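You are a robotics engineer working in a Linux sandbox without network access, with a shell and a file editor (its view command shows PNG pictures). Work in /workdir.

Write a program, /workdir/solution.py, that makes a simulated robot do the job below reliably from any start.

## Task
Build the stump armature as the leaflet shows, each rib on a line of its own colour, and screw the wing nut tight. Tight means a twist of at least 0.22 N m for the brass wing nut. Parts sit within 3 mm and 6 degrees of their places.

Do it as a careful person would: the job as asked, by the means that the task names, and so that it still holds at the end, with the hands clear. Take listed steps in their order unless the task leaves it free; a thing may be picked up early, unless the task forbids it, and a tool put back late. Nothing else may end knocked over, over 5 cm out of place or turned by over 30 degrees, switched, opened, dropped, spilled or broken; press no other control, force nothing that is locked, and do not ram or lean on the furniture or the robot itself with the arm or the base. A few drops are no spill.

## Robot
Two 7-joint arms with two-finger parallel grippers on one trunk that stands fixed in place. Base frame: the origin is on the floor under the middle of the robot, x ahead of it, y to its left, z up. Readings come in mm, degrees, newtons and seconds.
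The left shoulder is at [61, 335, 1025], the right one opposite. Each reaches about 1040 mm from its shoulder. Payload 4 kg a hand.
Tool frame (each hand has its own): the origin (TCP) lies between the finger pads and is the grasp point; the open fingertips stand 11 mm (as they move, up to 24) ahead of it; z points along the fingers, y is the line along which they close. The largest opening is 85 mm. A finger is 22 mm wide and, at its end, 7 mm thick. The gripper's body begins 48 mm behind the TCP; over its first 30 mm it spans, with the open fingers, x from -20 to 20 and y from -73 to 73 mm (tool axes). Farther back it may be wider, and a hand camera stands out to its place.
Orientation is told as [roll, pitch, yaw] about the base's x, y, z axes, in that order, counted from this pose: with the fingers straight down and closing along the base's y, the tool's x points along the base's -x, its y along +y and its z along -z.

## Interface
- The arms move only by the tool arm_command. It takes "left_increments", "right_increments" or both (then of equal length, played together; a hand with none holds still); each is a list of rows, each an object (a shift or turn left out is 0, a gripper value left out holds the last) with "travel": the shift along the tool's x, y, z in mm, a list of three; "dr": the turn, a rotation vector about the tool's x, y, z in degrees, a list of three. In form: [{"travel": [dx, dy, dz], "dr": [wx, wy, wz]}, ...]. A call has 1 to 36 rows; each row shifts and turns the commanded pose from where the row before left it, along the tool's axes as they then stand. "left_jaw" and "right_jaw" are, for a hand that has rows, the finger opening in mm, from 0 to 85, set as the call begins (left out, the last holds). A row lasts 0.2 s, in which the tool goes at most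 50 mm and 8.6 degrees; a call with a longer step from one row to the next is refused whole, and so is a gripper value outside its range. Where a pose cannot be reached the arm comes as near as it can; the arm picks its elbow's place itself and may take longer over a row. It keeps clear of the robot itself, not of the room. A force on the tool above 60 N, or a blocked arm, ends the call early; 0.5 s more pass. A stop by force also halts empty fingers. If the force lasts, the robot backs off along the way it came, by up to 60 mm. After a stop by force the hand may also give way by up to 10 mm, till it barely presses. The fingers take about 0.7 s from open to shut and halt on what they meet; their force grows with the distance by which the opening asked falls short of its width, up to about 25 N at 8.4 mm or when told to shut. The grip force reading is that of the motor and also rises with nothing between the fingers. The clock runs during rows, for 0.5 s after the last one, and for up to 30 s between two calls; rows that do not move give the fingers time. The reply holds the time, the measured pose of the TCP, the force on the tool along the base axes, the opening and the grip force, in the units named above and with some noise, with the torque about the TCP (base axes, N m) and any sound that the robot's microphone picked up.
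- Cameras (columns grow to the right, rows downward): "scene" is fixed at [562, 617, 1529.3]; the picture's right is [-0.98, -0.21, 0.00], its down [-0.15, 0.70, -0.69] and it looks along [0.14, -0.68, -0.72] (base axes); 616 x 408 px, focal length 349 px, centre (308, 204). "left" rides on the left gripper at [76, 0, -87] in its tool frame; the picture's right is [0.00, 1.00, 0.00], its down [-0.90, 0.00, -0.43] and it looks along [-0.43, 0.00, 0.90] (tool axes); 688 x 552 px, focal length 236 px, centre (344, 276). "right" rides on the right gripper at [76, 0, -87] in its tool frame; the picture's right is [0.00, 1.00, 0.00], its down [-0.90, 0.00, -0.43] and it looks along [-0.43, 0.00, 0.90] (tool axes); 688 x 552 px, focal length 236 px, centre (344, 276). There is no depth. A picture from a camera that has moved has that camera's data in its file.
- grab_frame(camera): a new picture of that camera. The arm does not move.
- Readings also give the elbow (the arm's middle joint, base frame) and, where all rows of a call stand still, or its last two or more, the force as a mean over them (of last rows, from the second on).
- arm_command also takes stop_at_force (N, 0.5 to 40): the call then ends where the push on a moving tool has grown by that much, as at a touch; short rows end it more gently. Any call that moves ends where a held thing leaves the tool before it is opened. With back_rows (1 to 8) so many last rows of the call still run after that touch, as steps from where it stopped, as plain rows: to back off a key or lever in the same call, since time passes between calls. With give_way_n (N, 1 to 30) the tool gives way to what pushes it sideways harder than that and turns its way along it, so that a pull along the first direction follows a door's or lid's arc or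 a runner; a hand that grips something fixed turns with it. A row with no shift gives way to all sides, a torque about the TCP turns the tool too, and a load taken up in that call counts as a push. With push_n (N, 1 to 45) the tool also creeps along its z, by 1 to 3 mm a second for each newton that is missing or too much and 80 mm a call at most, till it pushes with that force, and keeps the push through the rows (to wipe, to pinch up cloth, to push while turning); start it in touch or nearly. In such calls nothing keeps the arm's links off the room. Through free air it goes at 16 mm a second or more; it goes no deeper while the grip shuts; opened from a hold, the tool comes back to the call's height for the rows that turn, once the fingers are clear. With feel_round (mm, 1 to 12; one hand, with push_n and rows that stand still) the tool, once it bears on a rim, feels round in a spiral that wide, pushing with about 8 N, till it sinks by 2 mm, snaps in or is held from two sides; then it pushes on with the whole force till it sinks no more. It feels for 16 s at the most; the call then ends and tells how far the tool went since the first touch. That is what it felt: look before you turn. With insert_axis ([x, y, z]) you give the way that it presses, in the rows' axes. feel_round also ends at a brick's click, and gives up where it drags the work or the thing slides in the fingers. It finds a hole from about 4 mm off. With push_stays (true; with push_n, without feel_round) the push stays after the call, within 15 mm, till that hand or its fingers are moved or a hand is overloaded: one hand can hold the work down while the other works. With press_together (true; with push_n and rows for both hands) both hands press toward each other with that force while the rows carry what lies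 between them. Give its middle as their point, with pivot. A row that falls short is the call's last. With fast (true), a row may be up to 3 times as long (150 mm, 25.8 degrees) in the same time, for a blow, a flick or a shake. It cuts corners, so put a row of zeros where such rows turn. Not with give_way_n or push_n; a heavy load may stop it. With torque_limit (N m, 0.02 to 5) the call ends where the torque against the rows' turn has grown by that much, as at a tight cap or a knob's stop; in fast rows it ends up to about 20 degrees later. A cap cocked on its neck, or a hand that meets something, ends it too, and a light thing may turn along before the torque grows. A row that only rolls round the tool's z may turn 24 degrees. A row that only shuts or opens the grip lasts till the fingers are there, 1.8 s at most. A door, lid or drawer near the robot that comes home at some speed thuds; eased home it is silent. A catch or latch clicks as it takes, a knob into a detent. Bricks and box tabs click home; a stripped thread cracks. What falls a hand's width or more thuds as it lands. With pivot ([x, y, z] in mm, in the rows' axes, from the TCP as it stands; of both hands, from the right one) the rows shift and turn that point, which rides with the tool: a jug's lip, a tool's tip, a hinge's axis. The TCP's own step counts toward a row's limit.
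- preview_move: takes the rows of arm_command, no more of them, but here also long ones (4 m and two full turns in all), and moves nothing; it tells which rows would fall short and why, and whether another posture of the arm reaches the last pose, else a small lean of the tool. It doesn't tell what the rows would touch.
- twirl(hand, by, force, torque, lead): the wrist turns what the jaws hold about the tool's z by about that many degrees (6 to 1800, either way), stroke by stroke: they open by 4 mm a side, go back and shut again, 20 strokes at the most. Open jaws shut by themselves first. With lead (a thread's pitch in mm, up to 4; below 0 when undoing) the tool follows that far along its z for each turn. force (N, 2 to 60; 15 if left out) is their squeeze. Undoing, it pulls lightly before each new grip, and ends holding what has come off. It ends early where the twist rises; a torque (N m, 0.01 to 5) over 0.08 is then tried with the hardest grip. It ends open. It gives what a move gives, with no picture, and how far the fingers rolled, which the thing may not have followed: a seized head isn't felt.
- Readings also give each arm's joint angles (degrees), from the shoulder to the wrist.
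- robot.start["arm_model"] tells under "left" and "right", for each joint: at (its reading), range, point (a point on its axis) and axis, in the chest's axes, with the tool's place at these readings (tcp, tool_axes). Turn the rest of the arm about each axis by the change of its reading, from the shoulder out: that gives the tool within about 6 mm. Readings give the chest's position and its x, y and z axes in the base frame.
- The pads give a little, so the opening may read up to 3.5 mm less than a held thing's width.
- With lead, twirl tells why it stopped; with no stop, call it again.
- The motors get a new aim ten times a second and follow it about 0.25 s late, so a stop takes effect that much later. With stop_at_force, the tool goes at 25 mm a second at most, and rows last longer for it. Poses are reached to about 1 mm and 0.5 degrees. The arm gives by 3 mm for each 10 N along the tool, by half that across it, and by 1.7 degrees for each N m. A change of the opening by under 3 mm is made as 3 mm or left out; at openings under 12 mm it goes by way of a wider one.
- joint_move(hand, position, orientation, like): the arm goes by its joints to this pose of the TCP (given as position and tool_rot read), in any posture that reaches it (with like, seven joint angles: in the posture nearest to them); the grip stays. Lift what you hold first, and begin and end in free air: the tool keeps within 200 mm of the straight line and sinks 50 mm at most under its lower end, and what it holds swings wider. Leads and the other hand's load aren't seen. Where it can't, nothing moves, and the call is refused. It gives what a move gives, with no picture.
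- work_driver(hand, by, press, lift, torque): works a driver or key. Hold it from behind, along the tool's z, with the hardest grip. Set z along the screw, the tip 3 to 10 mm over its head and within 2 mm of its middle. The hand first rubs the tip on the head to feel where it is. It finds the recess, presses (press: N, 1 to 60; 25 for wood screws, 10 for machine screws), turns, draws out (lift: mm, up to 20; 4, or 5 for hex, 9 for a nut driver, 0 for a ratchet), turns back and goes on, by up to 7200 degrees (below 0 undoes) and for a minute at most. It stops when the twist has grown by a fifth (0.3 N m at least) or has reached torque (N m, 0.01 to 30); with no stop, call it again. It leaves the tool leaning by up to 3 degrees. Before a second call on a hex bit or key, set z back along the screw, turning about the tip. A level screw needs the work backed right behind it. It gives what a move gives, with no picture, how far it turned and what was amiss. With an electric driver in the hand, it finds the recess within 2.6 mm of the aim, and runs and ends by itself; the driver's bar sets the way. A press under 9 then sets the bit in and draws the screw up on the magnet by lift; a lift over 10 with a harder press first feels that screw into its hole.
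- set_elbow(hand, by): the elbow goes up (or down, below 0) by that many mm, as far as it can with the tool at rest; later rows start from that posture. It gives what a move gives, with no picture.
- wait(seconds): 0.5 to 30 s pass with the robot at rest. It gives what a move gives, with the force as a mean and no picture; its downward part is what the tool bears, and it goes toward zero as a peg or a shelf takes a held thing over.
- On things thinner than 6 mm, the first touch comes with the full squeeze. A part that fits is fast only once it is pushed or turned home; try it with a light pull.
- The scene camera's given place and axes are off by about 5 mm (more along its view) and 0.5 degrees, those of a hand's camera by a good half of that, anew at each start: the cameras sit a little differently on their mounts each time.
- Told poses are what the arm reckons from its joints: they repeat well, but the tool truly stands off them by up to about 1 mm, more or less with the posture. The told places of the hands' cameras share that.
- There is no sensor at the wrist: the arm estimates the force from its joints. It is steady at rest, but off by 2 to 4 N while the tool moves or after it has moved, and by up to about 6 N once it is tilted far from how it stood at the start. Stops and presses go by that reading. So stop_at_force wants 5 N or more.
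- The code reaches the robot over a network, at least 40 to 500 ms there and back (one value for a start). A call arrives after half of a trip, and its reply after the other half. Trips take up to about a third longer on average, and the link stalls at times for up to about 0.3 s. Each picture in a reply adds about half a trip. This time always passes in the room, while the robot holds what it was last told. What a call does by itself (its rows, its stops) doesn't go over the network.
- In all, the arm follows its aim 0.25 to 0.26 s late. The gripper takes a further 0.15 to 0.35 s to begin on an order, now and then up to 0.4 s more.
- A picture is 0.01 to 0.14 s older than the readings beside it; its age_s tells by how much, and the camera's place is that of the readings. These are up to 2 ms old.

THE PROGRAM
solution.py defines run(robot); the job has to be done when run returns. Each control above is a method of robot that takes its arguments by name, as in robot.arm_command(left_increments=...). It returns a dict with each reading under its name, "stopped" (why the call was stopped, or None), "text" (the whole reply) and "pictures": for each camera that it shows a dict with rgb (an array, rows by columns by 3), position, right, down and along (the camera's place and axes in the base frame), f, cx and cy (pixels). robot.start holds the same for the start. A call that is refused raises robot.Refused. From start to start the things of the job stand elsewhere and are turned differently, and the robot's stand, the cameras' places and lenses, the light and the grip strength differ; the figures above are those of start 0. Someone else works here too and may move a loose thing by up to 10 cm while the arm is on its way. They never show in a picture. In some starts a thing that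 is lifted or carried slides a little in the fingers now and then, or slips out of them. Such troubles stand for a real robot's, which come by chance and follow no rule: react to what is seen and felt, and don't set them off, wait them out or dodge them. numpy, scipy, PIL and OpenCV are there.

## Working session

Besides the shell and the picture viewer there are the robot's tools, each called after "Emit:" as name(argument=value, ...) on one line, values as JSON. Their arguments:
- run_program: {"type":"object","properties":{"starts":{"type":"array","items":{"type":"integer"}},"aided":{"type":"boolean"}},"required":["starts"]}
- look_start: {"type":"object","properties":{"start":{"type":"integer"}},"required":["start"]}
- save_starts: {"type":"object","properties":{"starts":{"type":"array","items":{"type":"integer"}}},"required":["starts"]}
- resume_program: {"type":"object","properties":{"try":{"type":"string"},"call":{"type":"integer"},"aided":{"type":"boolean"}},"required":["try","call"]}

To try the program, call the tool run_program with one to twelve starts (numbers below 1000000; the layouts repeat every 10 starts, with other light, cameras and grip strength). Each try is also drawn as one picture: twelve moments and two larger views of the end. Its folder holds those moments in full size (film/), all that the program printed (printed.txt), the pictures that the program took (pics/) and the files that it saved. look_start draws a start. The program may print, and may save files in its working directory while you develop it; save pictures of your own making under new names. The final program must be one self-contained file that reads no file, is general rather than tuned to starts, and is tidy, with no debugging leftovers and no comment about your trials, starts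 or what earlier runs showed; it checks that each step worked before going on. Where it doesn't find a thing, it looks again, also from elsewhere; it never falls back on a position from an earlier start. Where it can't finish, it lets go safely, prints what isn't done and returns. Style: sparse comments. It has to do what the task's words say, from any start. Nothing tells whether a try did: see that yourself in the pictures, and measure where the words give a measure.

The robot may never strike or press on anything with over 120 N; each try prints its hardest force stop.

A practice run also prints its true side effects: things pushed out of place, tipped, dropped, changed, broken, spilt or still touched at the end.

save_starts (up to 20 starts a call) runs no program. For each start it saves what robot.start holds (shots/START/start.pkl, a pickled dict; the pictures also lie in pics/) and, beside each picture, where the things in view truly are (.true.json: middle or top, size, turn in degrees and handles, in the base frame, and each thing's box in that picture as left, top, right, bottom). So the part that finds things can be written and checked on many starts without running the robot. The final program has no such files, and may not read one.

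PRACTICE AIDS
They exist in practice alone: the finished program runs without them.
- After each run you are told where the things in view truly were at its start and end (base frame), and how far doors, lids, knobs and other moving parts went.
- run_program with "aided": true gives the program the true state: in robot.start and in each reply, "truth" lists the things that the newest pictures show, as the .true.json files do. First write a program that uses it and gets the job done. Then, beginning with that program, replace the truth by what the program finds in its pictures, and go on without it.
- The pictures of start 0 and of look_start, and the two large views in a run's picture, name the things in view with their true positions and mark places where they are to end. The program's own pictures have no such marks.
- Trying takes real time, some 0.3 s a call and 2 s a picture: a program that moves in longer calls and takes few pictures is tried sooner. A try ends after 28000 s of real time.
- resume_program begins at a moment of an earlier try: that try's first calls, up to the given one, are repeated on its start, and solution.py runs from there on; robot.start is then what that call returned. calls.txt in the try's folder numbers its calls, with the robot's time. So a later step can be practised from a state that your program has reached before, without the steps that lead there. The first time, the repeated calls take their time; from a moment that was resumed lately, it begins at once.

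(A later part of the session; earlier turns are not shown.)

```bash
cd /workdir; ls; wc -l src/*; cat src/a_head.py src/b_arm.py
```

```text
__pycache__
dv.py
e1.py
e2.py
e3.py
e4.py
ed.py
exp1.py
exp2.py
exp3.py
explore_old.py
fake.py
geo.py
kin.py
ld.py
lg.sh
lib0.py
lib1.py
mk.sh
mont.py
mounts.pkl
names.py
p1.py
p2.py
p3.py
p4.py
p5.py
p6.py
p7.py
p8.py
p9.py
pics
rs.py
rs2.py
runs
shots
solution.py
src
src_020
src_023
src_025
start0
t1.py
t10.py
t11.py
t12.py
t13.py
t14.py
t15.py
t16.py
t17.py
t18.py
t19.py
t2.py
t20.py
t21.py
t22.py
t23.py
t24.py
t25.py
t26.py
t27.py
t28.py
t29.py
t3.py
t30.py
t31.py
t32.py
t33.py
t34.py
t35.py
t36.py
t37.py
t38.py
t39.py
t4.py
t40.py
t41.py
t42.py
t43.py
t44.py
t5.py
t6.py
t7.py
t8.py
t9.py
tr.sh
v
x41.py
x41a.py
   90 src/a_head.py
  232 src/b_arm.py
   97 src/c_view.py
  225 src/d_shape.py
  249 src/e_find.py
  787 src/j_job.py
   41 src/z_dev.py
 1721 total
from contextlib import suppress
from copy import copy
from functools import cached_property
from itertools import product

import cv2
import numpy as np
from scipy import ndimage
from scipy.spatial import cKDTree
from scipy.spatial.transform import Rotation as Rot

TABLE = 740.0
RACK = 746.0
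DECK = 764.0
TIP = 929.0
UP = np.array([0.0, 0.0, 1.0])
FLIP = np.diag([-1.0, 1.0, -1.0])


class Failed(Exception):
    """The job cannot be finished."""


class Again(Failed):
    """A step went wrong and has to be tried anew."""


def rot(axis, deg):
    c, s = np.cos(np.radians(deg)), np.sin(np.radians(deg))
    return np.array({'x': [[1, 0, 0], [0, c, -s], [0, s, c]],
                     'y': [[c, 0, s], [0, 1, 0], [-s, 0, c]],
                     'z': [[c, -s, 0], [s, c, 0], [0, 0, 1]]}[axis], float)


def spin(v):
    return Rot.from_rotvec(v, degrees=True).as_matrix()


def unspin(R):
    return Rot.from_matrix(R).as_rotvec(degrees=True)


def roll_pitch_yaw(R):
    yaw = azimuth(R[:, 0])
    M = rot('z', -yaw) @ R
    return [azimuth([M[1, 1], -M[1, 2]]), azimuth([M[0, 0], -M[2, 0]]), yaw]


def wrap(a, period=360.0):
    return (a + period / 2) % period - period / 2


def norm(v):
    return float(np.linalg.norm(v))


def unit(v):
    return np.asarray(v, float) / max(norm(v), 1e-9)


def way(az):
    return np.array([np.cos(np.radians(az)), np.sin(np.radians(az)), 0.0])


def azimuth(v):
    return float(np.degrees(np.arctan2(v[1], v[0])))


def at(p, z):
    return np.array([p[0], p[1], z], float)


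def grid(xs, ys, zs):
    return np.stack(np.meshgrid(xs, ys, zs), -1).reshape(-1, 3).astype(float)


def pointing(axis):
    """Axes with z along this one and x level."""
    x = unit(np.cross(UP, axis) + [1e-6, 0, 0])
    return np.array([x, np.cross(axis, x), axis]).T


def tool(az, tilt):
    """Tool axes with the camera towards az and the fingers tilted from straight down that way."""
    return rot('z', az) @ rot('y', -tilt) @ np.diag([1.0, -1.0, -1.0])


def tip_reach(opening):
    return float(np.interp(opening, [12, 25, 40, 60, 85], [23.5, 23.2, 21.7, 18.0, 10.5]))

# ---------------------------------------------------------------- arms

class Arm:
    LIMITS = np.array([175, 126, 175, 145, 175, 117, 175.0])
    UPPER, FORE, HAND = 420.8, 314.3, 309.5

    def __init__(self, robot, side):
        self.robot, self.side = robot, side
        self.sign = 1 if side == 'left' else -1
        self.shoulder = np.array([60.0, 331.0 * self.sign, 1025.0])
        self.mount, self.wood = np.zeros(6), None
        self.held = self.taken = self.lost = None
        self.misses = []
        self.read(robot.start)
        self.aim, self.aim_R = self.p, self.R
        C, M = camera_pose((robot.start['pictures'].get(side) or robot.grab_frame(camera=side)['pictures'][side]))
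        self.camera = self.R.T @ (C - self.p), self.R.T @ M

    def read(self, reply):
        s = self.side
        self.reply = reply
        self.p = np.array(reply[s + '_position'], float)
        self.R = Rot.from_euler('xyz', reply[s + '_tool_rot'], degrees=True).as_matrix() @ FLIP
        self.force = np.array(reply[s + '_wrist_force'], float)
        self.twist = reply[s + '_torque'][2]
        self.width = reply[s + '_gripper_width']
        self.joints = np.array(reply[s + '_joint angles'], float)
        self.stopped = reply['stopped']

    def check_hold(self):
        if self.held and (self.width < 1 or 'left the tool' in (self.stopped or '')):
            self.lose(self.held.on(self), 'slipped out')

    def lose(self, thing, how):
        self.held, self.lost = None, thing
        raise Again(f'the {thing.kind.name} {how}')

    def facing(self, p):
        return azimuth(np.asarray(p) - self.shoulder)

    def bearing(self, az, p):
        """An azimuth at p, unwrapped to the range through which the wrist can turn."""
        middle = self.facing(p) + 10 * self.sign
        return middle + wrap(az - middle)

    def heading(self, p, R):
        return self.bearing(azimuth(R[:, 0] + np.cross(UP, R[:, 1])), p)

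    def eased(self, p, R):
        """The pose, leaning towards the shoulder by as much as the reach asks."""
        leans = (spin(a * way(self.facing(p) - 90)) @ R for a in range(0, 45, 3))
        return p, next((Q for Q in leans if norm(p - self.HAND * Q[:, 2] - self.shoulder) < 712), R)

    def raised(self, p, R):
        return self.eased(p + 150 * UP, R)

    def holding(self, thing):
        """The pose of the hand that puts what it holds there."""
        R = thing.R @ self.held.R.T
        return thing.p - R @ self.held.p, R

    def postures(self, p, R):
        """Elbow-up joint angles for a pose, each with a cost that grows near the limits of the arm."""
        wrist = p - self.HAND * R[:, 2]
        a, b, d = self.UPPER, self.FORE, norm(wrist - self.shoulder)
        if not 250 < d < 728:
            return []
        n = (wrist - self.shoulder) / d
        up = unit(UP - n * n[2])
        along = (a * a - b * b + d * d) / (2 * d)
        found = []
        for swivel in range(-60, 61, 15):
            out = up * np.cos(np.radians(swivel)) + np.cross(n, up) * np.sin(np.radians(swivel))
            u = (n * along + np.sqrt(a * a - along ** 2) * out) / a
            q1, q2 = azimuth(u), np.degrees(np.arccos(u[2]))
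            A = rot('z', q1) @ rot('y', q2)
            g = A.T @ (n * d - u * a) / b
            q3, q4 = azimuth(g), np.degrees(np.arccos(g[2]))
            M = (A @ rot('z', q3) @ rot('y', q4)).T @ R @ np.diag([-1.0, -1.0, 1.0])
            q5, q6, q7 = azimuth(M[:, 2]), np.degrees(np.arccos(M[2, 2])), azimuth([-M[2, 0], M[2, 1]])
            for w in ((q5, q6, q7), (wrap(q5 + 180), -q6, wrap(q7 + 180))):
                q = np.array([-q1, q2, q3, q4, *w]) * [self.sign, 1, self.sign, 1, self.sign, 1, self.sign]
                cramp = np.sum(np.maximum(0, 20 - self.LIMITS + abs(q)) ** 2) / 60 + max(0, d - 700) ** 2 / 150
                if self.side == 'right':
                    cramp += min(30, max(0, 25 - q[5])) ** 2 / 60
                found.append((abs(swivel) / 30 + abs(q[4]) / 90 + cramp, q))
        return found

    def strain(self, p, R):
        return min((cost for cost, _ in self.postures(p, R)), default=1e3)

    def jump(self, p, R, halvings=2):
        """Go by the joints to the best posture for a pose; where that is refused, by way of the pose halfway."""
        postures = sorted(self.postures(p, R), key=lambda c: c[0] + abs(c[1] - self.joints).sum() / 500)
        for _, like in postures[:4]:
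            if norm(self.p - p) < 4 and abs(like - self.joints).max() < 35:
                return
            try:
                self.read(self.robot.joint_move(hand=self.side, position=p.tolist(),
                                                orientation=roll_pitch_yaw(R @ FLIP), like=like.tolist()))
            except self.robot.Refused as why:  #DEV
#FIN            except self.robot.Refused:
                log('REFUSED', p, self.joints, like, str(why)[:200])  #DEV
                continue
            self.aim, self.aim_R = (self.p, self.R) if self.stopped else (p, R)
            trace(self, 'jump', p, R)  #DEV
            return self.check_hold()
        if not (postures and halvings):
            return self.go((p, R))
        poses = self.between(self.aim, self.aim_R, p, R, 40, 8)
        halfway, Q = poses[len(poses) // 2]
        self.jump(*self.eased(at(halfway, max(halfway[2], 1000)), Q), halvings - 1)
        self.jump(p, R, halvings - 1)

    def turn_to(self, p, R):
        """How far the wrist has to turn about the upright to get to a pose, the turn of the whole arm aside."""
        return self.heading(p, R) - self.facing(p) - self.heading(self.aim, self.aim_R) + self.facing(self.aim)

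    def between(self, p0, R0, p1, R1, step, turn):
        """Poses along a straight line; the wrist turns the way that keeps its last joint in range."""
        az0, az1 = self.heading(p0, R0), self.heading(p1, R1)
        off = az0 - self.facing(p0)
        if p0 is self.aim and abs(off) > 140 and off * self.sign * self.joints[6] > 0:
            az0 -= 360 * np.sign(off)
        d_az = wrap(az1 - az0) if abs(wrap(az1 - az0)) < 25 else az1 - az0
        rest0 = rot('z', -az0) @ R0
        lean = unspin(rot('z', -az1) @ R1 @ rest0.T)
        n = int(max(1, np.ceil(norm(p1 - p0) / step), np.ceil((abs(d_az) + norm(lean)) / turn)))
        return [(p0 + (p1 - p0) * k, rot('z', az0 + d_az * k) @ spin(lean * k) @ rest0)
                for k in np.arange(1, n + 1) / n]

    def play(self, poses, jaw=None, **options):
        for i in range(0, len(poses), 36):
            rows = []
            for p, R in poses[i:i + 36]:
                rows.append({'travel': (self.aim_R.T @ (p - self.aim)).tolist(),
                             'dr': unspin(self.aim_R.T @ R).tolist()})
                self.aim, self.aim_R = p, R
            call = {self.side + '_increments': rows, **options}
            if jaw is not None and i == 0:
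                call[self.side + '_jaw'] = float(jaw)
            self.read(self.robot.arm_command(**call))
            if self.stopped or options.keys() & {'push_n', 'give_way_n'}:
                self.aim, self.aim_R = self.p, self.R
                break
        trace(self, 'play', *poses[-1], options)  #DEV
        self.check_hold()
        if self.stopped and not options:
            raise Again('the arm met something on its way')
        return not self.stopped

    def go(self, *stops, jaw=None, step=40.0, turn=8.0, **options):
        """Move through stops, each a position or a (position, axes) pair; False if a touch asked for ended it."""
        poses, p0, R0 = [], self.aim, self.aim_R
        for stop in stops:
            p1, R1 = stop if isinstance(stop, tuple) else (stop, R0)
            p1 = np.array(p1, float)
            poses += self.between(p0, R0, p1, R1, step, turn)
            p0, R0 = p1, R1
        done = self.play(poses, jaw, **options)
        if done and not options and norm(self.p - self.aim) < 12:
            trust = 0.5 if norm(self.p - self.aim) < 1.5 else 0.85
            self.aim = self.aim + trust * (self.p - self.aim)
            self.aim_R = spin(trust * unspin(self.R @ self.aim_R.T)) @ self.aim_R
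        return done

    def travel(self, p, R, over=990.0, jaw=None):
        """Up to the height over, across, and down; a wide turn is made by the joints, lest the elbow swing out."""
        if abs(self.turn_to(p, R)) > 70:
            self.go(self.eased(at(self.aim, 1050), self.aim_R))
            self.jump(*self.eased(at(p, 1050), R))
        stops = [self.eased(at(self.aim, over), self.aim_R)] * int(self.aim[2] < over - 5)
        stops += [self.eased(at(p, over), R)] * int(p[2] < over - 5)
        return self.go(*stops * (norm(at(p - self.aim, 0)) > 25), (p, R), jaw=jaw)

    def probe(self, p, force, fine=12.0):
        """Go straight towards p, slowly at the end, and stop at a touch; True if there was one."""
        R, near = self.aim_R, p + min(fine, norm(self.aim - p)) * unit(self.aim - p)
        poses = self.between(self.aim, R, near, R, 40, 8) + self.between(near, R, p, R, 2.5, 8)
        return not self.play(poses, stop_at_force=force)

    def feel(self, axis, push, wide):
        """Feel round for a hole along an axis, and push into it."""
        self.play([(self.aim, self.aim_R)] * 3, push_n=push, feel_round=wide, insert_axis=(self.R.T @ axis).tolist())

    def roll(self, by, step, jaw=None, sink=0.0, rest=0, **options):
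        """Turn about the fingers' line, once they have had the time to reach a new opening."""
        shares = [0] * 4 * (jaw is not None) + [*np.linspace(0, 1, int(np.ceil(abs(by) / step)) + 1)[1:]] + [1] * rest
        return self.play([(self.aim - k * sink * UP, self.aim_R @ rot('z', k * by)) for k in shares], jaw, **options)

    def settle(self, p, R, within=0.6):
        for _ in range(3):
            if norm(self.p - p) < within and norm(unspin(self.R @ R.T)) < 0.6:
                break
            self.go((p, R))

    def grip(self, opening):
        if opening:
            self.held = None
        self.play([(self.aim, self.aim_R)], opening)

    def look(self):
        pic = self.robot.grab_frame(camera=self.side)['pictures'][self.side]
        C, M = camera_pose(pic)
        self.R = spin(unspin(M @ self.camera[1].T))
        self.p = C - self.R @ self.camera[0]
        view = View(pic, self)
        keep(view, self)  #DEV
        return view


def hand_boxes(opening):
    tip, y = tip_reach(opening), opening / 2
    return np.array([(-11, 11, y, y + 7, tip - 9, tip), (-11, 11, y, y + 11, tip - 36, tip - 9),
                     (-20, 20, y - 6, y + 13, -80, tip - 37), (-14, 14, y, y + 33, -80, tip - 43),
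                     (-38, 38, 0, 45, -130, -72), (-52, 86, 0, 20, -126, -82), (-46, 46, 0, 46, -330, -126)])


def clearance(p, R, opening, points):
    """The least distance of the hand at a pose from the points."""
    boxes, q = hand_boxes(opening), (points - p) @ R
    q[:, 1] = abs(q[:, 1])
    outside = np.maximum(0, np.maximum(boxes[:, None, ::2] - q, q - boxes[:, None, 1::2]))
    return float(np.sqrt((outside ** 2).sum(2).min(initial=1e4)))


def headroom(p, R, opening):
    """The heights of the fingertips and of the rest of the hand over the table."""
    ends = hand_boxes(opening).reshape(-1, 3, 2) * np.array([R[2, 0], -abs(R[2, 1]), R[2, 2]])[:, None]
    heights = p[2] - TABLE + ends.min(2).sum(1)
    return heights[:2].min(), heights[2:].min()
```

```bash
cd /workdir; sed -n 1,420p src/j_job.py
```

```text
# ---------------------------------------------------------------- what is where

class Bench:
    """The two arms, and what they have seen: the base, the parts built on it and those that lie loose."""

    LOOKOUTS = {'left': [(620, 220, 10), (780, 240, 35), (620, 40, 25)],
                'right': [(560, -340, 10), (680, -410, 20), (620, -150, 25)]}
    AREAS = {'left': (505, 1000, -20, 470), 'right': (505, 900, -620, -200)}
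    TOURS = {'left': [(620, 130), (790, 130), (620, 330), (790, 330), (780, -90), (570, -90)],
             'right': [(600, -300), (780, -300), (570, -90), (780, -90), (600, -500), (780, -500), (660, 70)]}
    KINDS = {'left': (SPACERS, LARGE_DISC, SMALL_DISC, CROWN), 'right': (WING_NUT, STUBS, *RIBS)}

    def __init__(self, robot):
        self.robot = robot
        self.left, self.right = Arm(robot, 'left'), Arm(robot, 'right')
        self.busy, self.base, self.slots, self.loose = self.right, None, [], []
        self.built = [Thing(kind, np.zeros(3), np.eye(3)) for kind in (BASE, POST)]

    def park(self, arm):
        p, R = np.array([500.0, 380 * arm.sign, 1060]), tool(0, 10)
        if arm.aim[2] < 1040:
            arm.go(arm.eased(at(arm.aim, 1060), arm.aim_R))
        if self.base and norm(at(arm.aim - self.base.p, 0)) < 250:
            arm.go((arm.aim + p) / 2)
        arm.jump(p, R)

    def lookouts(self, arm):
        for x, y, tilt in self.LOOKOUTS[arm.side]:
            arm.travel(np.array([x, y, 1000.0]), tool(0, tilt), jaw=85)
            yield arm.look()

    def round_views(self, arm, p):
        """Views of a place from three sides, from as low as the things round it allow."""
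        p = np.clip(p, [500, -620, 0], [850, 420, 1000])
        cloud, az, views = self.obstacles(p), arm.facing(p), []
        z = cloud[np.linalg.norm(at(p, 0) - cloud * [1, 1, 0], axis=1) < 240, 2].max(initial=max(p[2], TABLE + 70)) + 45
        for turn, reach in ((180, 100), (-70 * arm.sign, 85), (70 * arm.sign, 85)):
            eye = at(p, z) + reach * way(az + turn) - 45 * way(az)
            arm.travel(*arm.eased(eye, tool(az, 12)), z if views else 1000, jaw=85)
            views.append(arm.look())
        return views

    def learn_base(self, arm):
        """Find the base and, from several sides of it, how the camera sits on the hand."""
        for view in self.lookouts(arm):
            if seen := spot_base(view):
                break
        else:
            raise Failed('the base was not found')
        (p, R), views, az = seen, [view], arm.facing(seen[0])
        for turn, tilt, back in ((-40 * arm.sign, 35, 70), (0, 25, 110), (40 * arm.sign, 45, 60)):
            arm.travel(at(p, 990) - back * way(az + turn), tool(az + turn, tilt))
            views.append(arm.look())
        p, R, _ = fit(LINES, views, at(p, DECK), R, [30, 30, 0, 0, 0, 30], (8, 5, 3, 2), arm=arm)
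        p, R, met = fit(LINES, views, p, R, [30, 30, 2, 0, 0, 30], (8, 6, 4, 3, 2, 2), arm=arm, pads=True)
        if met < 0.6:
            raise Again('the base was not seen clearly')
        self.base = Thing(BASE, p, R)
        log('base', p, self.base.yaw, met, arm.mount)  #DEV
        self.note(arm, view, self.KINDS[arm.side])

    def sight(self, arm, view, *added):
        """Measure anew where the base stands, behind any part just added; False if the view doesn't show it."""
        view = view.past([arm.held.on(arm).cloud] if arm.held else [])
        body = Group([*self.built, *added], range(len(self.built)))

        def fitted(p, yaw):
            return fit(body, [view], at(p, DECK), rot('z', yaw), [5, 5, 1, 0, 0, 1.5], (6, 4, 3, 2, 2))

        fits, yaw = [fitted(self.base.p, self.base.yaw)], self.base.yaw
        if fits[0][2] < 0.7:
            fits += [fitted(fits[0][0], yaw + turn) for turn in (-18, -12, -7, -3, 3, 7, 12, 18)]
            if seen := spot_base(view):
                fits.append(fitted(seen[0], yaw + wrap(azimuth(seen[1][:, 0]) - yaw, 120)))
        p, R, met = max(fits, key=lambda f: f[2])
        log('sight', p, p - self.base.p, wrap(azimuth(R[:, 0]) - self.base.yaw), met)  #DEV
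        show(view, [(body, p, R)], 'sight %.2f' % met, centre=p + 70 * UP, size=260)  #DEV
        if met > 0.55:
            self.base = Thing(BASE, p, R)
        return met > 0.55

    def overlooks(self, arm, *added):
        """Views of the armature from above."""
        az = arm.facing(self.base.p)
        tilt = 55 if arm is self.left else 25
        for turn, back, z in ((0, 57, 985), (-25 * arm.sign, 130, 1030), (25 * arm.sign, 100, 1030)):
            z += 60 * bool(arm.held)
            arm.travel(at(self.base.p, z) - back * way(az + turn), tool(az + turn, tilt), z,
                       jaw=None if arm.held else 70)
            view = arm.look()
            if self.sight(arm, view, *added):
                yield view

    def overlook(self, arm):
        if not (view := next(self.overlooks(arm), None)):
            raise Failed('the base was lost from sight')
        return view

    def inspect(self, arm, part, slack, outs=(0,)):
        """Where a part that was just built in is seen to be, and the view that shows it."""
        for view in self.overlooks(arm, part):
            if seen := self.measure(view, part, slack, outs):
                return seen, view
        arm.lose(part.on(self.base), 'is not in its place')

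    def measure(self, view, part, slack, outs=(0,)):
        """Where a part is seen to be, in the frame of the base, or None; outs: how far out of place it may stand."""
        due, others = part.on(self.base), [t for t in self.built if t is not part]
        body = Group([t.within(part) for t in [part] + others], shown=[0])
        fits = [fit(body, [view], due.p + out * due.R[:, 0], due.R, slack, (5, 3, 2, 2), due.R) for out in outs]
        p, R, met = max(fits, key=lambda f: f[2] + 0.5 * view.tinted(part.kind, *f[:2]) - norm(f[0] - due.p) / 300)
        log('placed', part.kind.name, due.R.T @ (p - due.p), due.R.T @ unspin(R @ due.R.T), met)  #DEV
        show(view, [(body, p, R)], 'placed %.2f' % met, centre=due.middle, size=120)  #DEV
        return Thing(part.kind, p, R).within(self.base) if met > 0.5 else None

    def square(self, view):
        """Measure how far the parts on the rod are turned against the lines of the base."""
        base, slack = self.base, [0.5, 0.5, 0, 0, 0, 4]
        lines, parts = (fit(Group(self.built, shown), [view], base.p, base.R, slack, (4, 3, 2, 2))[1]
                        for shown in ([0], range(2, len(self.built))))
        self.base = Thing(BASE, base.p, lines)
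        self.built[2:] = [t.on(Thing(None, np.zeros(3), lines.T @ parts)) for t in self.built[2:]]
        log('square', wrap(self.base.yaw - base.yaw), self.skew)  #DEV

    @property
    def skew(self):
        return np.mean([wrap(t.yaw, 60) for t in self.built if t.kind.period == 60])

    def note(self, arm, view, kinds):
        """Add the things of these kinds that stand in a view to the list of loose things."""
        area = self.AREAS[arm.side]
        seen = [thing for kind in kinds if kind not in RIBS for thing in spot(view, kind, area, TABLE)]
        if set(kinds) & set(RIBS):
            ribs = spot_rack(view, area)
            seen += ribs
            self.slots += [rib for rib in ribs if all(norm(rib.p - slot.p) > 10 for slot in self.slots)]
        self.loose = seen + [old for old in self.loose if all(norm(old.middle - new.middle) > 15 for new in seen)]

    def hunt(self, arm, kind, lost):
        """Search for a thing that may lie any way, first where it was lost."""
        known = [t for t in self.loose + [t.on(self.base) for t in self.built] if t.kind.tint == kind.tint]
        blanks = [t.p + (PAINTED if kind in RIBS else kind.paint) @ t.R.T for t in known]
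        blanks += [self.base.p + P @ self.base.R.T for P in STRIPES if kind in RIBS]
        obstacles, enough = self.obstacles(self.base.p, reach=1e4), 0.95 if kind in RIBS else 1.15
        far = 1000 if kind is CROWN else 890

        def best(place, guesses, search):
            views = [view.past(blanks) for view in self.round_views(arm, place)]
            x0, x1, *sides = around(place, 170)
            guesses = guesses + (glimpse(views, kind, (max(x0, 495), min(x1, far), *sides)) if search else [])
            finds = [pin_down(views, guess, obstacles) for guess in guesses]
            for sure, t in finds: log('pinned', kind.name, t.middle, t.lean, sure); show(views[0], [(kind.shape, t.p, t.R)], 'hunt %.2f' % sure)  #DEV
            return max(((sure, t) for sure, t in finds
                        if t.middle[0] < far and all(norm(t.middle - other.middle) > 12 for other in known)),
                       key=lambda f: f[0], default=(0, None))

        finds = []
        places = [at(p, TABLE) for p in ([lost.middle] if lost else []) + self.TOURS[arm.side]]
        for n, place in enumerate(places):
            first, rough = sure, thing = best(place, [lost] if lost and n == 0 else [], True)
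            if sure > 0.65 and (sure < 1.2 or norm(at(thing.middle - place, 0)) > 50):
                sure, thing = best(rough.middle, [rough], False)
                if thing and norm(thing.middle - rough.middle) < 4:
                    sure = max(sure, first)
            finds.append((sure, thing))
            if sure > enough:
                break
        sure, thing = max(finds, key=lambda f: f[0])
        if sure < enough - 0.12:
            raise Failed(f'a {kind.name} is missing')
        thing.stray = True
        return thing

    def find(self, arm, kind):
        """All the things of a kind that are still to be built in."""
        due = kind.count - sum(t.kind is kind for t in self.built)
        lost, arm.lost = arm.lost, None
        views = iter(()) if lost else self.lookouts(arm)
        while len(things := [t for t in self.loose if t.kind is kind]) < due:
            if view := next(views, None):
                self.note(arm, view, [kind])
            else:
                self.loose.append(self.hunt(arm, kind, lost))
        return things

    def obstacles(self, near, but=None, reach=280):
        things = [t for t in self.loose if t is not but] + [t.on(self.base) for t in self.built[1:]]
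        cloud = np.concatenate([t.cloud for t in things] + [self.base.p + BOARD, SHELF]
                               + [slot.p + SLOT @ slot.R.T for slot in self.slots])
        return cloud[np.linalg.norm((cloud - near)[:, :2], axis=1) < reach]

    def barriers(self, near, but=None):
        """The obstacles for a hand that comes down from above, which cannot get under them either."""
        cloud = self.obstacles(near, but)
        under = np.concatenate([(cloud - z * UP)[cloud[:, 2] > TABLE + z] for z in range(15, 180, 15)])
        return np.concatenate([cloud, under[np.unique(under // [6, 6, 15], axis=0, return_index=True)[1]]])

    def cost(self, arm, p, R, opening, obstacles):
        """How awkward a pose of the hand is, for the arm and for the things round it; from 100 on it won't do."""
        tips, body = headroom(p, R, opening)
        gap = min(clearance(p, R, opening, np.concatenate([obstacles, WALL, LEAFLET])), body - 2)
        missed = sum(norm(p - q + 20 * (R - Q)[:, 2]) < 12 and abs(R[:, 1] @ Q[:, 1]) > 0.9 for q, Q in arm.misses)
        return arm.strain(p, R) + max(0, 12 - gap) ** 2 / 16 + 100 * (min(gap, tips) < 1) + 60 * missed


# ---------------------------------------------------------------- taking and carrying

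class Handler(Bench):
    def standing(self, arm, kind):
        """The things of a kind that stand ready; one that lies is stood up first, or left for last if hemmed in."""
        for _ in range(10):
            things = self.find(arm, kind)
            fallen = [t for t in things if t.lean > 20 and kind.holds]
            upright = [t for t in things if t not in fallen]
            if not any(self.stand_up(arm, thing) for thing in fallen):
                if upright:
                    return upright
                self.drag(arm, next(t for t in self.loose if t.kind is kind))
        raise Failed(f'a fallen {kind.name} could not be stood up')

    def choose(self, arm, kind, grasps):
        """The easiest of the grasps of any loose thing of a kind, as its cost, the thing and the hand's pose."""
        choices = []
        for thing in self.standing(arm, kind):
            barriers = self.barriers(thing.p, thing)
            for p, R in grasps(thing):
                off = abs(wrap(azimuth(R[:, 0]) - arm.facing(p)))
                cost = self.cost(arm, p, R, kind.span + 13, barriers) + off / 60 + norm(p - self.base.p) / 15
                choices.append((cost - 50 * thing.stray, thing, p, R))
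        return min(choices, key=lambda c: c[0])

    def hover(self, arm, p, R, opening, short):
        """Come down from above to just short of a pose, in a posture that suits it."""
        stop = p + short
        above = arm.eased(at(stop, max(stop[2], 915 if arm is self.left else 975)), R)
        arm.travel(*above, 985, jaw=opening)
        if norm(at(stop - self.base.p, 0)) > 190:
            arm.jump(*above)
        elif norm(arm.p - above[0]) > 6 or norm(unspin(arm.R @ above[1].T)) > 5:
            arm.go(above := arm.eased(at(stop, 1050), R))
            arm.jump(*above)
        if not arm.go((stop, R), step=20, stop_at_force=12):
            arm.go(above)
            arm.misses.append((p, R))
            raise Again('the hand met something on its way down')

    def fetch(self, arm, kind, grasps):
        """Look closely at a thing of a kind, and take it."""
        _, thing, p, R = self.choose(arm, kind, grasps)
        log('fetch', kind.name, thing.p, azimuth(R[:, 0]), _)  #DEV
        if self.cost(arm, p, R, kind.span + 13, self.barriers(thing.p, thing)) > 100:
            if not self.stand_up(arm, thing):
                self.drag(arm, next(t for t in self.loose if t.kind is kind and norm(t.middle - thing.middle) < 9))
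            raise Again(f'the {kind.name} had to be moved into the open')
        self.hover(arm, p, R, max(50, kind.span + 13), 38 * UP - 22 * R[:, 2])
        self.loose.remove(thing)
        if thing.lean < 1:
            view = arm.look()
            seen = spot(view, kind, around(thing.p, 10), thing.p[2], [thing.yaw] if kind in RIBS else None)
            if not seen and kind in RIBS and not thing.stray:
                self.slots, self.loose = [], [t for t in self.loose if t.stray or t.kind not in RIBS]
                raise Again('the rack is not where it was')
            if not seen:
                arm.lose(thing, 'is not where it was')
            thing, stray = seen[0], thing.stray
            show(view, [(kind.shape, thing.p, thing.R)], 'pre')  #DEV
            if stray and kind is STUBS and bore_shows(view, thing):
                self.loose.append(thing.turned(thing.R @ FLIP))
                raise Again('a stub stands on its head')
        self.take(arm, thing, *min(grasps(thing), key=lambda g: norm(unspin(g[1] @ R.T))), kind.span)

    def take(self, arm, thing, p, R, span):
        up, opening = unit(UP - R[:, 1] * R[2, 1]), span + 13
        above = p + 30 * up
        arm.go(*[(at(above, arm.aim[2]), R)] * (norm(at(above - arm.aim, 0)) > 24), (above, R), jaw=opening)
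        if not arm.go(p, stop_at_force=8) and norm(arm.p - p) < 3:
            arm.go(arm.p + up)
        reached = norm(arm.p - p) < 4.5
        if reached:
            with suppress(Again):
                arm.grip(0)
        if not reached or abs(arm.width - span) > 4.5:
            arm.grip(opening)
            arm.go(arm.aim + 50 * up)
            arm.misses.append((p, R))
            arm.lose(thing, 'was not gripped')
        offset = arm.R.T @ (thing.p - arm.p) * [1, 0, 1] + R.T @ (thing.p - p) * [0, 1, 0]
        arm.held, arm.taken = Thing(thing.kind, offset, R.T @ thing.R), thing

    def in_hand(self, arm, view):
        """See how the held thing sits in the fingers now."""
        kind, was = arm.held.kind, arm.held.on(arm)
        pads = Thing(None, arm.p + 12 * arm.R[:, 2], rot('z', azimuth(arm.R[:, 1]) - 90))
        body, fits = Group([was.within(pads)]), []
        for drop in (0, 6, 12, 18):
            p, R, met = fit(body, [view], pads.p - drop * UP, pads.R, [1.5, 1, 20, 2, 10, 2], (6, 4, 3, 2, 2), pads.R)
            now = was.within(pads).on(Thing(None, p, R))
            fits.append((met + 0.5 * view.tinted(kind, now.p, now.R) + 0.05 * (drop == 0), met, now))
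        _, met, now = max(fits, key=lambda f: f[0])
        log('held', kind.name, pads.R.T @ (now.p - was.p), pads.R.T @ unspin(now.R @ was.R.T), met, [int(f[0] * 100) for f in fits])  #DEV
        show(view, [(kind.shape, now.p, now.R)], 'held %.2f' % met, centre=arm.p, size=110)  #DEV
        if met > 0.5:
            arm.held = now.within(arm)

    def crossing(self, arm, p, R):
        """The two ends of a level way to over a pose, no higher than the things between ask."""
        obstacles = self.obstacles((arm.aim + p) / 2, reach=450)
        tree, load = cKDTree(obstacles), arm.held.cloud

        def room(q, Q):
            cloud = q + load @ Q.T
            return min(clearance(q, Q, arm.width, obstacles), *headroom(q, Q, arm.width),
                       tree.query(cloud)[0].min(), cloud[:, 2].min() - TABLE)

        for z in arm.aim[2] + np.arange(55, 300, 25):
            ends = arm.eased(at(arm.aim, z), arm.aim_R), arm.eased(at(p, z), R)
            if all(room(*pose) > 12 for pose in arm.between(*ends[0], *ends[1], 20, 10)):
                break
        return ends

    def circle(self, arm, p, R, radial):
        """Carry round the armature, at the height of the pose, to that pose; radial: the hand turns along."""
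        centre, stops = at(self.base.p, p[2]), [arm.aim + 25 * UP, arm.eased(at(arm.aim, p[2]), arm.aim_R)]
        first, last = (arm.bearing(azimuth(q - centre), centre) for q in (arm.aim, p))
        ribs = [t.on(self.base).yaw for t in self.built if t.kind in RIBS]
        for a in np.linspace(first, last, int(abs(last - first) / 8) + 2)[:-1]:
            passing = min([abs(wrap(a - yaw)) for yaw in ribs] + [90])
            radius = max(norm(p - centre), np.interp(passing, [16, 45], [138, 100]) if radial else 140)
            stops.append(arm.eased(centre + radius * way(a), rot('z', (a - last) * radial) @ R))
        arm.go(*stops, arm.eased(p, R), turn=8.4)

    def holds(self, arm, thing, obstacles):
        """The ways to grip a thing as it lies, each as its cost, the hand's pose and the width between the pads."""
        body = thing.cloud
        for (point, across, span), side, tilt in product(thing.kind.holds, (1, -1), range(-60, 61, 15)):
            y, tip = side * thing.R @ across, tip_reach(span)
            up = unit(UP - y * y[2])
            R = np.array([np.cross(up, y), y, -up]).T @ rot('y', tilt)
            options = []
            for lift in np.arange(0, 14, 1.5) if abs(y[2]) < 0.8 else ():
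                p = thing.p + thing.R @ point - (tip - 10) * R[:, 2] + lift * up
                on_pads, off_table = abs(lift * up @ R).max() < 10, headroom(p, R, span + 13)
                if on_pads and off_table[0] > 1.5 and off_table[1] > 4 and clearance(p, R, span + 13, body) > 1:
                    cost = self.cost(arm, p, R, span + 13, obstacles) + arm.strain(*arm.eased(p + 60 * UP, R)) / 2
                    options.append((cost + lift / 1.5 + 10 * abs(y[2]), p, R, span))
            yield from sorted(options, key=lambda o: o[0])[:1]

    def free_place(self, arm, near):
        """A bare part of the table, well within reach."""
        tree = cKDTree(self.obstacles(near, reach=1e4)[:, :2])
        arm.travel(np.array([520.0, 370 * arm.sign, 1000]), tool(0, 20), jaw=85)
        view = arm.look()
        patch, busy = grid(range(-55, 56, 4), range(-40, 41, 4), [0]), view.steep.max(0)

        def cost(p):
            clutter = np.mean(lookup(np.maximum(busy, 1 - view.free), view.project(p + patch), 1.0) > 0.5)
            return 200 * clutter + max(0, 110 - tree.query(p[:2])[0]) / 4 + norm(p - near) / 60

        return min(grid(range(575, 636, 20), range(*{'left': (200, 401, 20), 'right': (-560, -199, 20)}[arm.side]), [TABLE]), key=cost)

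    def settings(self, arm, held, place, span):
        """The ways to set a held thing down at a place, on its foot or else on its side, with their costs."""
        kind, az, obstacles = held.kind, arm.facing(place), self.barriers(place)
        turns = [(abs(a) / 30 * (kind in RIBS), rot('z', az + a))
                 for a in (range(-90, 91, 15) if kind in RIBS else range(0, 360, 15))]
        turns += [(60 + 15 * (rot('z', a) @ rest)[0, 2], rot('z', az + a) @ rest @ rot('z', roll))
                  for rest in kind.rests for a in (0, 180) for roll in range(0, 360, kind.period or 30)]
        for penalty, R in turns:
            low = (kind.shape.points @ R.T)[:, 2].min()
            goal, Q = Thing(kind, at(place - R @ kind.shape.middle, TABLE - low), R), R @ held.R.T
            p = goal.p - Q @ held.p
            if Q[2, 2] < 0.1 and abs(Q[2, 1]) < 0.1 and (fall := max(0, 1.5 - headroom(p, Q, span)[0])) < 8:
                cost = self.cost(arm, p + (fall + 0.1) * UP, Q, span + 13, obstacles)
                if cost < 100:
                    yield cost + penalty + 3 * Q[2, 2] + 2 * fall + min(30, arm.strain(*arm.raised(p, Q)) / 2), goal

    def sort_ends(self, arm, stub):
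        """A lying stub with its bored end as its foot, going by a close look at one end; None if there is no room."""
        obstacles, looks = self.barriers(stub.middle, stub), []
        for end, z in product((stub, stub.turned(stub.R @ FLIP)), range(60, 180, 20)):
            az = azimuth(end.R[:, 2])
            p, R = stub.middle + z * (way(az) + UP) - 10 * UP, tool(az, 0)
            if (cost := self.cost(arm, p, R, 85, obstacles)) < 100:
                looks.append((cost + z / 5 - 40 * end.R[2, 2], end, p, R))
        if not looks:
            return None
        _, end, p, R = min(looks, key=lambda look: look[0])
        self.hover(arm, p, R, 85, 0)
        view = arm.look()
        self.loose.remove(stub)
        seen = nearby(view, end) or arm.lose(stub, 'is not where it was')
        self.loose.append(seen.turned(seen.R @ FLIP) if bore_shows(view, seen) else seen)
        return self.loose[-1]

    def stand_up(self, arm, fallen):
        """Set a fallen thing on its foot, or so that this can be done next; False if that is too awkward."""
        if fallen.kind is STUBS and 20 < fallen.lean < 160 and not (fallen := self.sort_ends(arm, fallen)):
            return False
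        kind, obstacles, plans = fallen.kind, self.barriers(fallen.middle, fallen), []
        twins = [fallen] + [fallen.turned(fallen.R @ FLIP)] * (kind is SPACERS)
        holds = [(t, *hold) for t in twins for hold in self.holds(arm, t, obstacles) if hold[0] < 100]
        place = holds and self.free_place(arm, fallen.middle)
        for thing, cost, p, R, span in sorted(holds, key=lambda hold: hold[1]):
            if all(cost < plan[0] for plan in plans):
                plans += [(cost + more, thing, p, R, span, goal)
                          for more, goal in self.settings(arm, thing.within(Thing(None, p, R)), place, span)]
        if not plans:
            return False
        cost, thing, p, R, span, goal = min(plans, key=lambda plan: plan[0])
        log('stand up', kind.name, thing.middle, thing.lean, 'cost', cost, p, R[:, 2], R[:, 0], 'to', goal.p, goal.yaw, goal.lean)  #DEV
        self.hover(arm, p, R, span + 13, 45 * UP)
        self.loose.remove(fallen)
        seen = nearby(arm.look(), thing) or arm.lose(thing, 'is not where it was')
        self.take(arm, seen, p + seen.p - thing.p, R, span)
        self.unhook(arm)
        self.set_down(arm, goal)
        return True

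    def unhook(self, arm):
```

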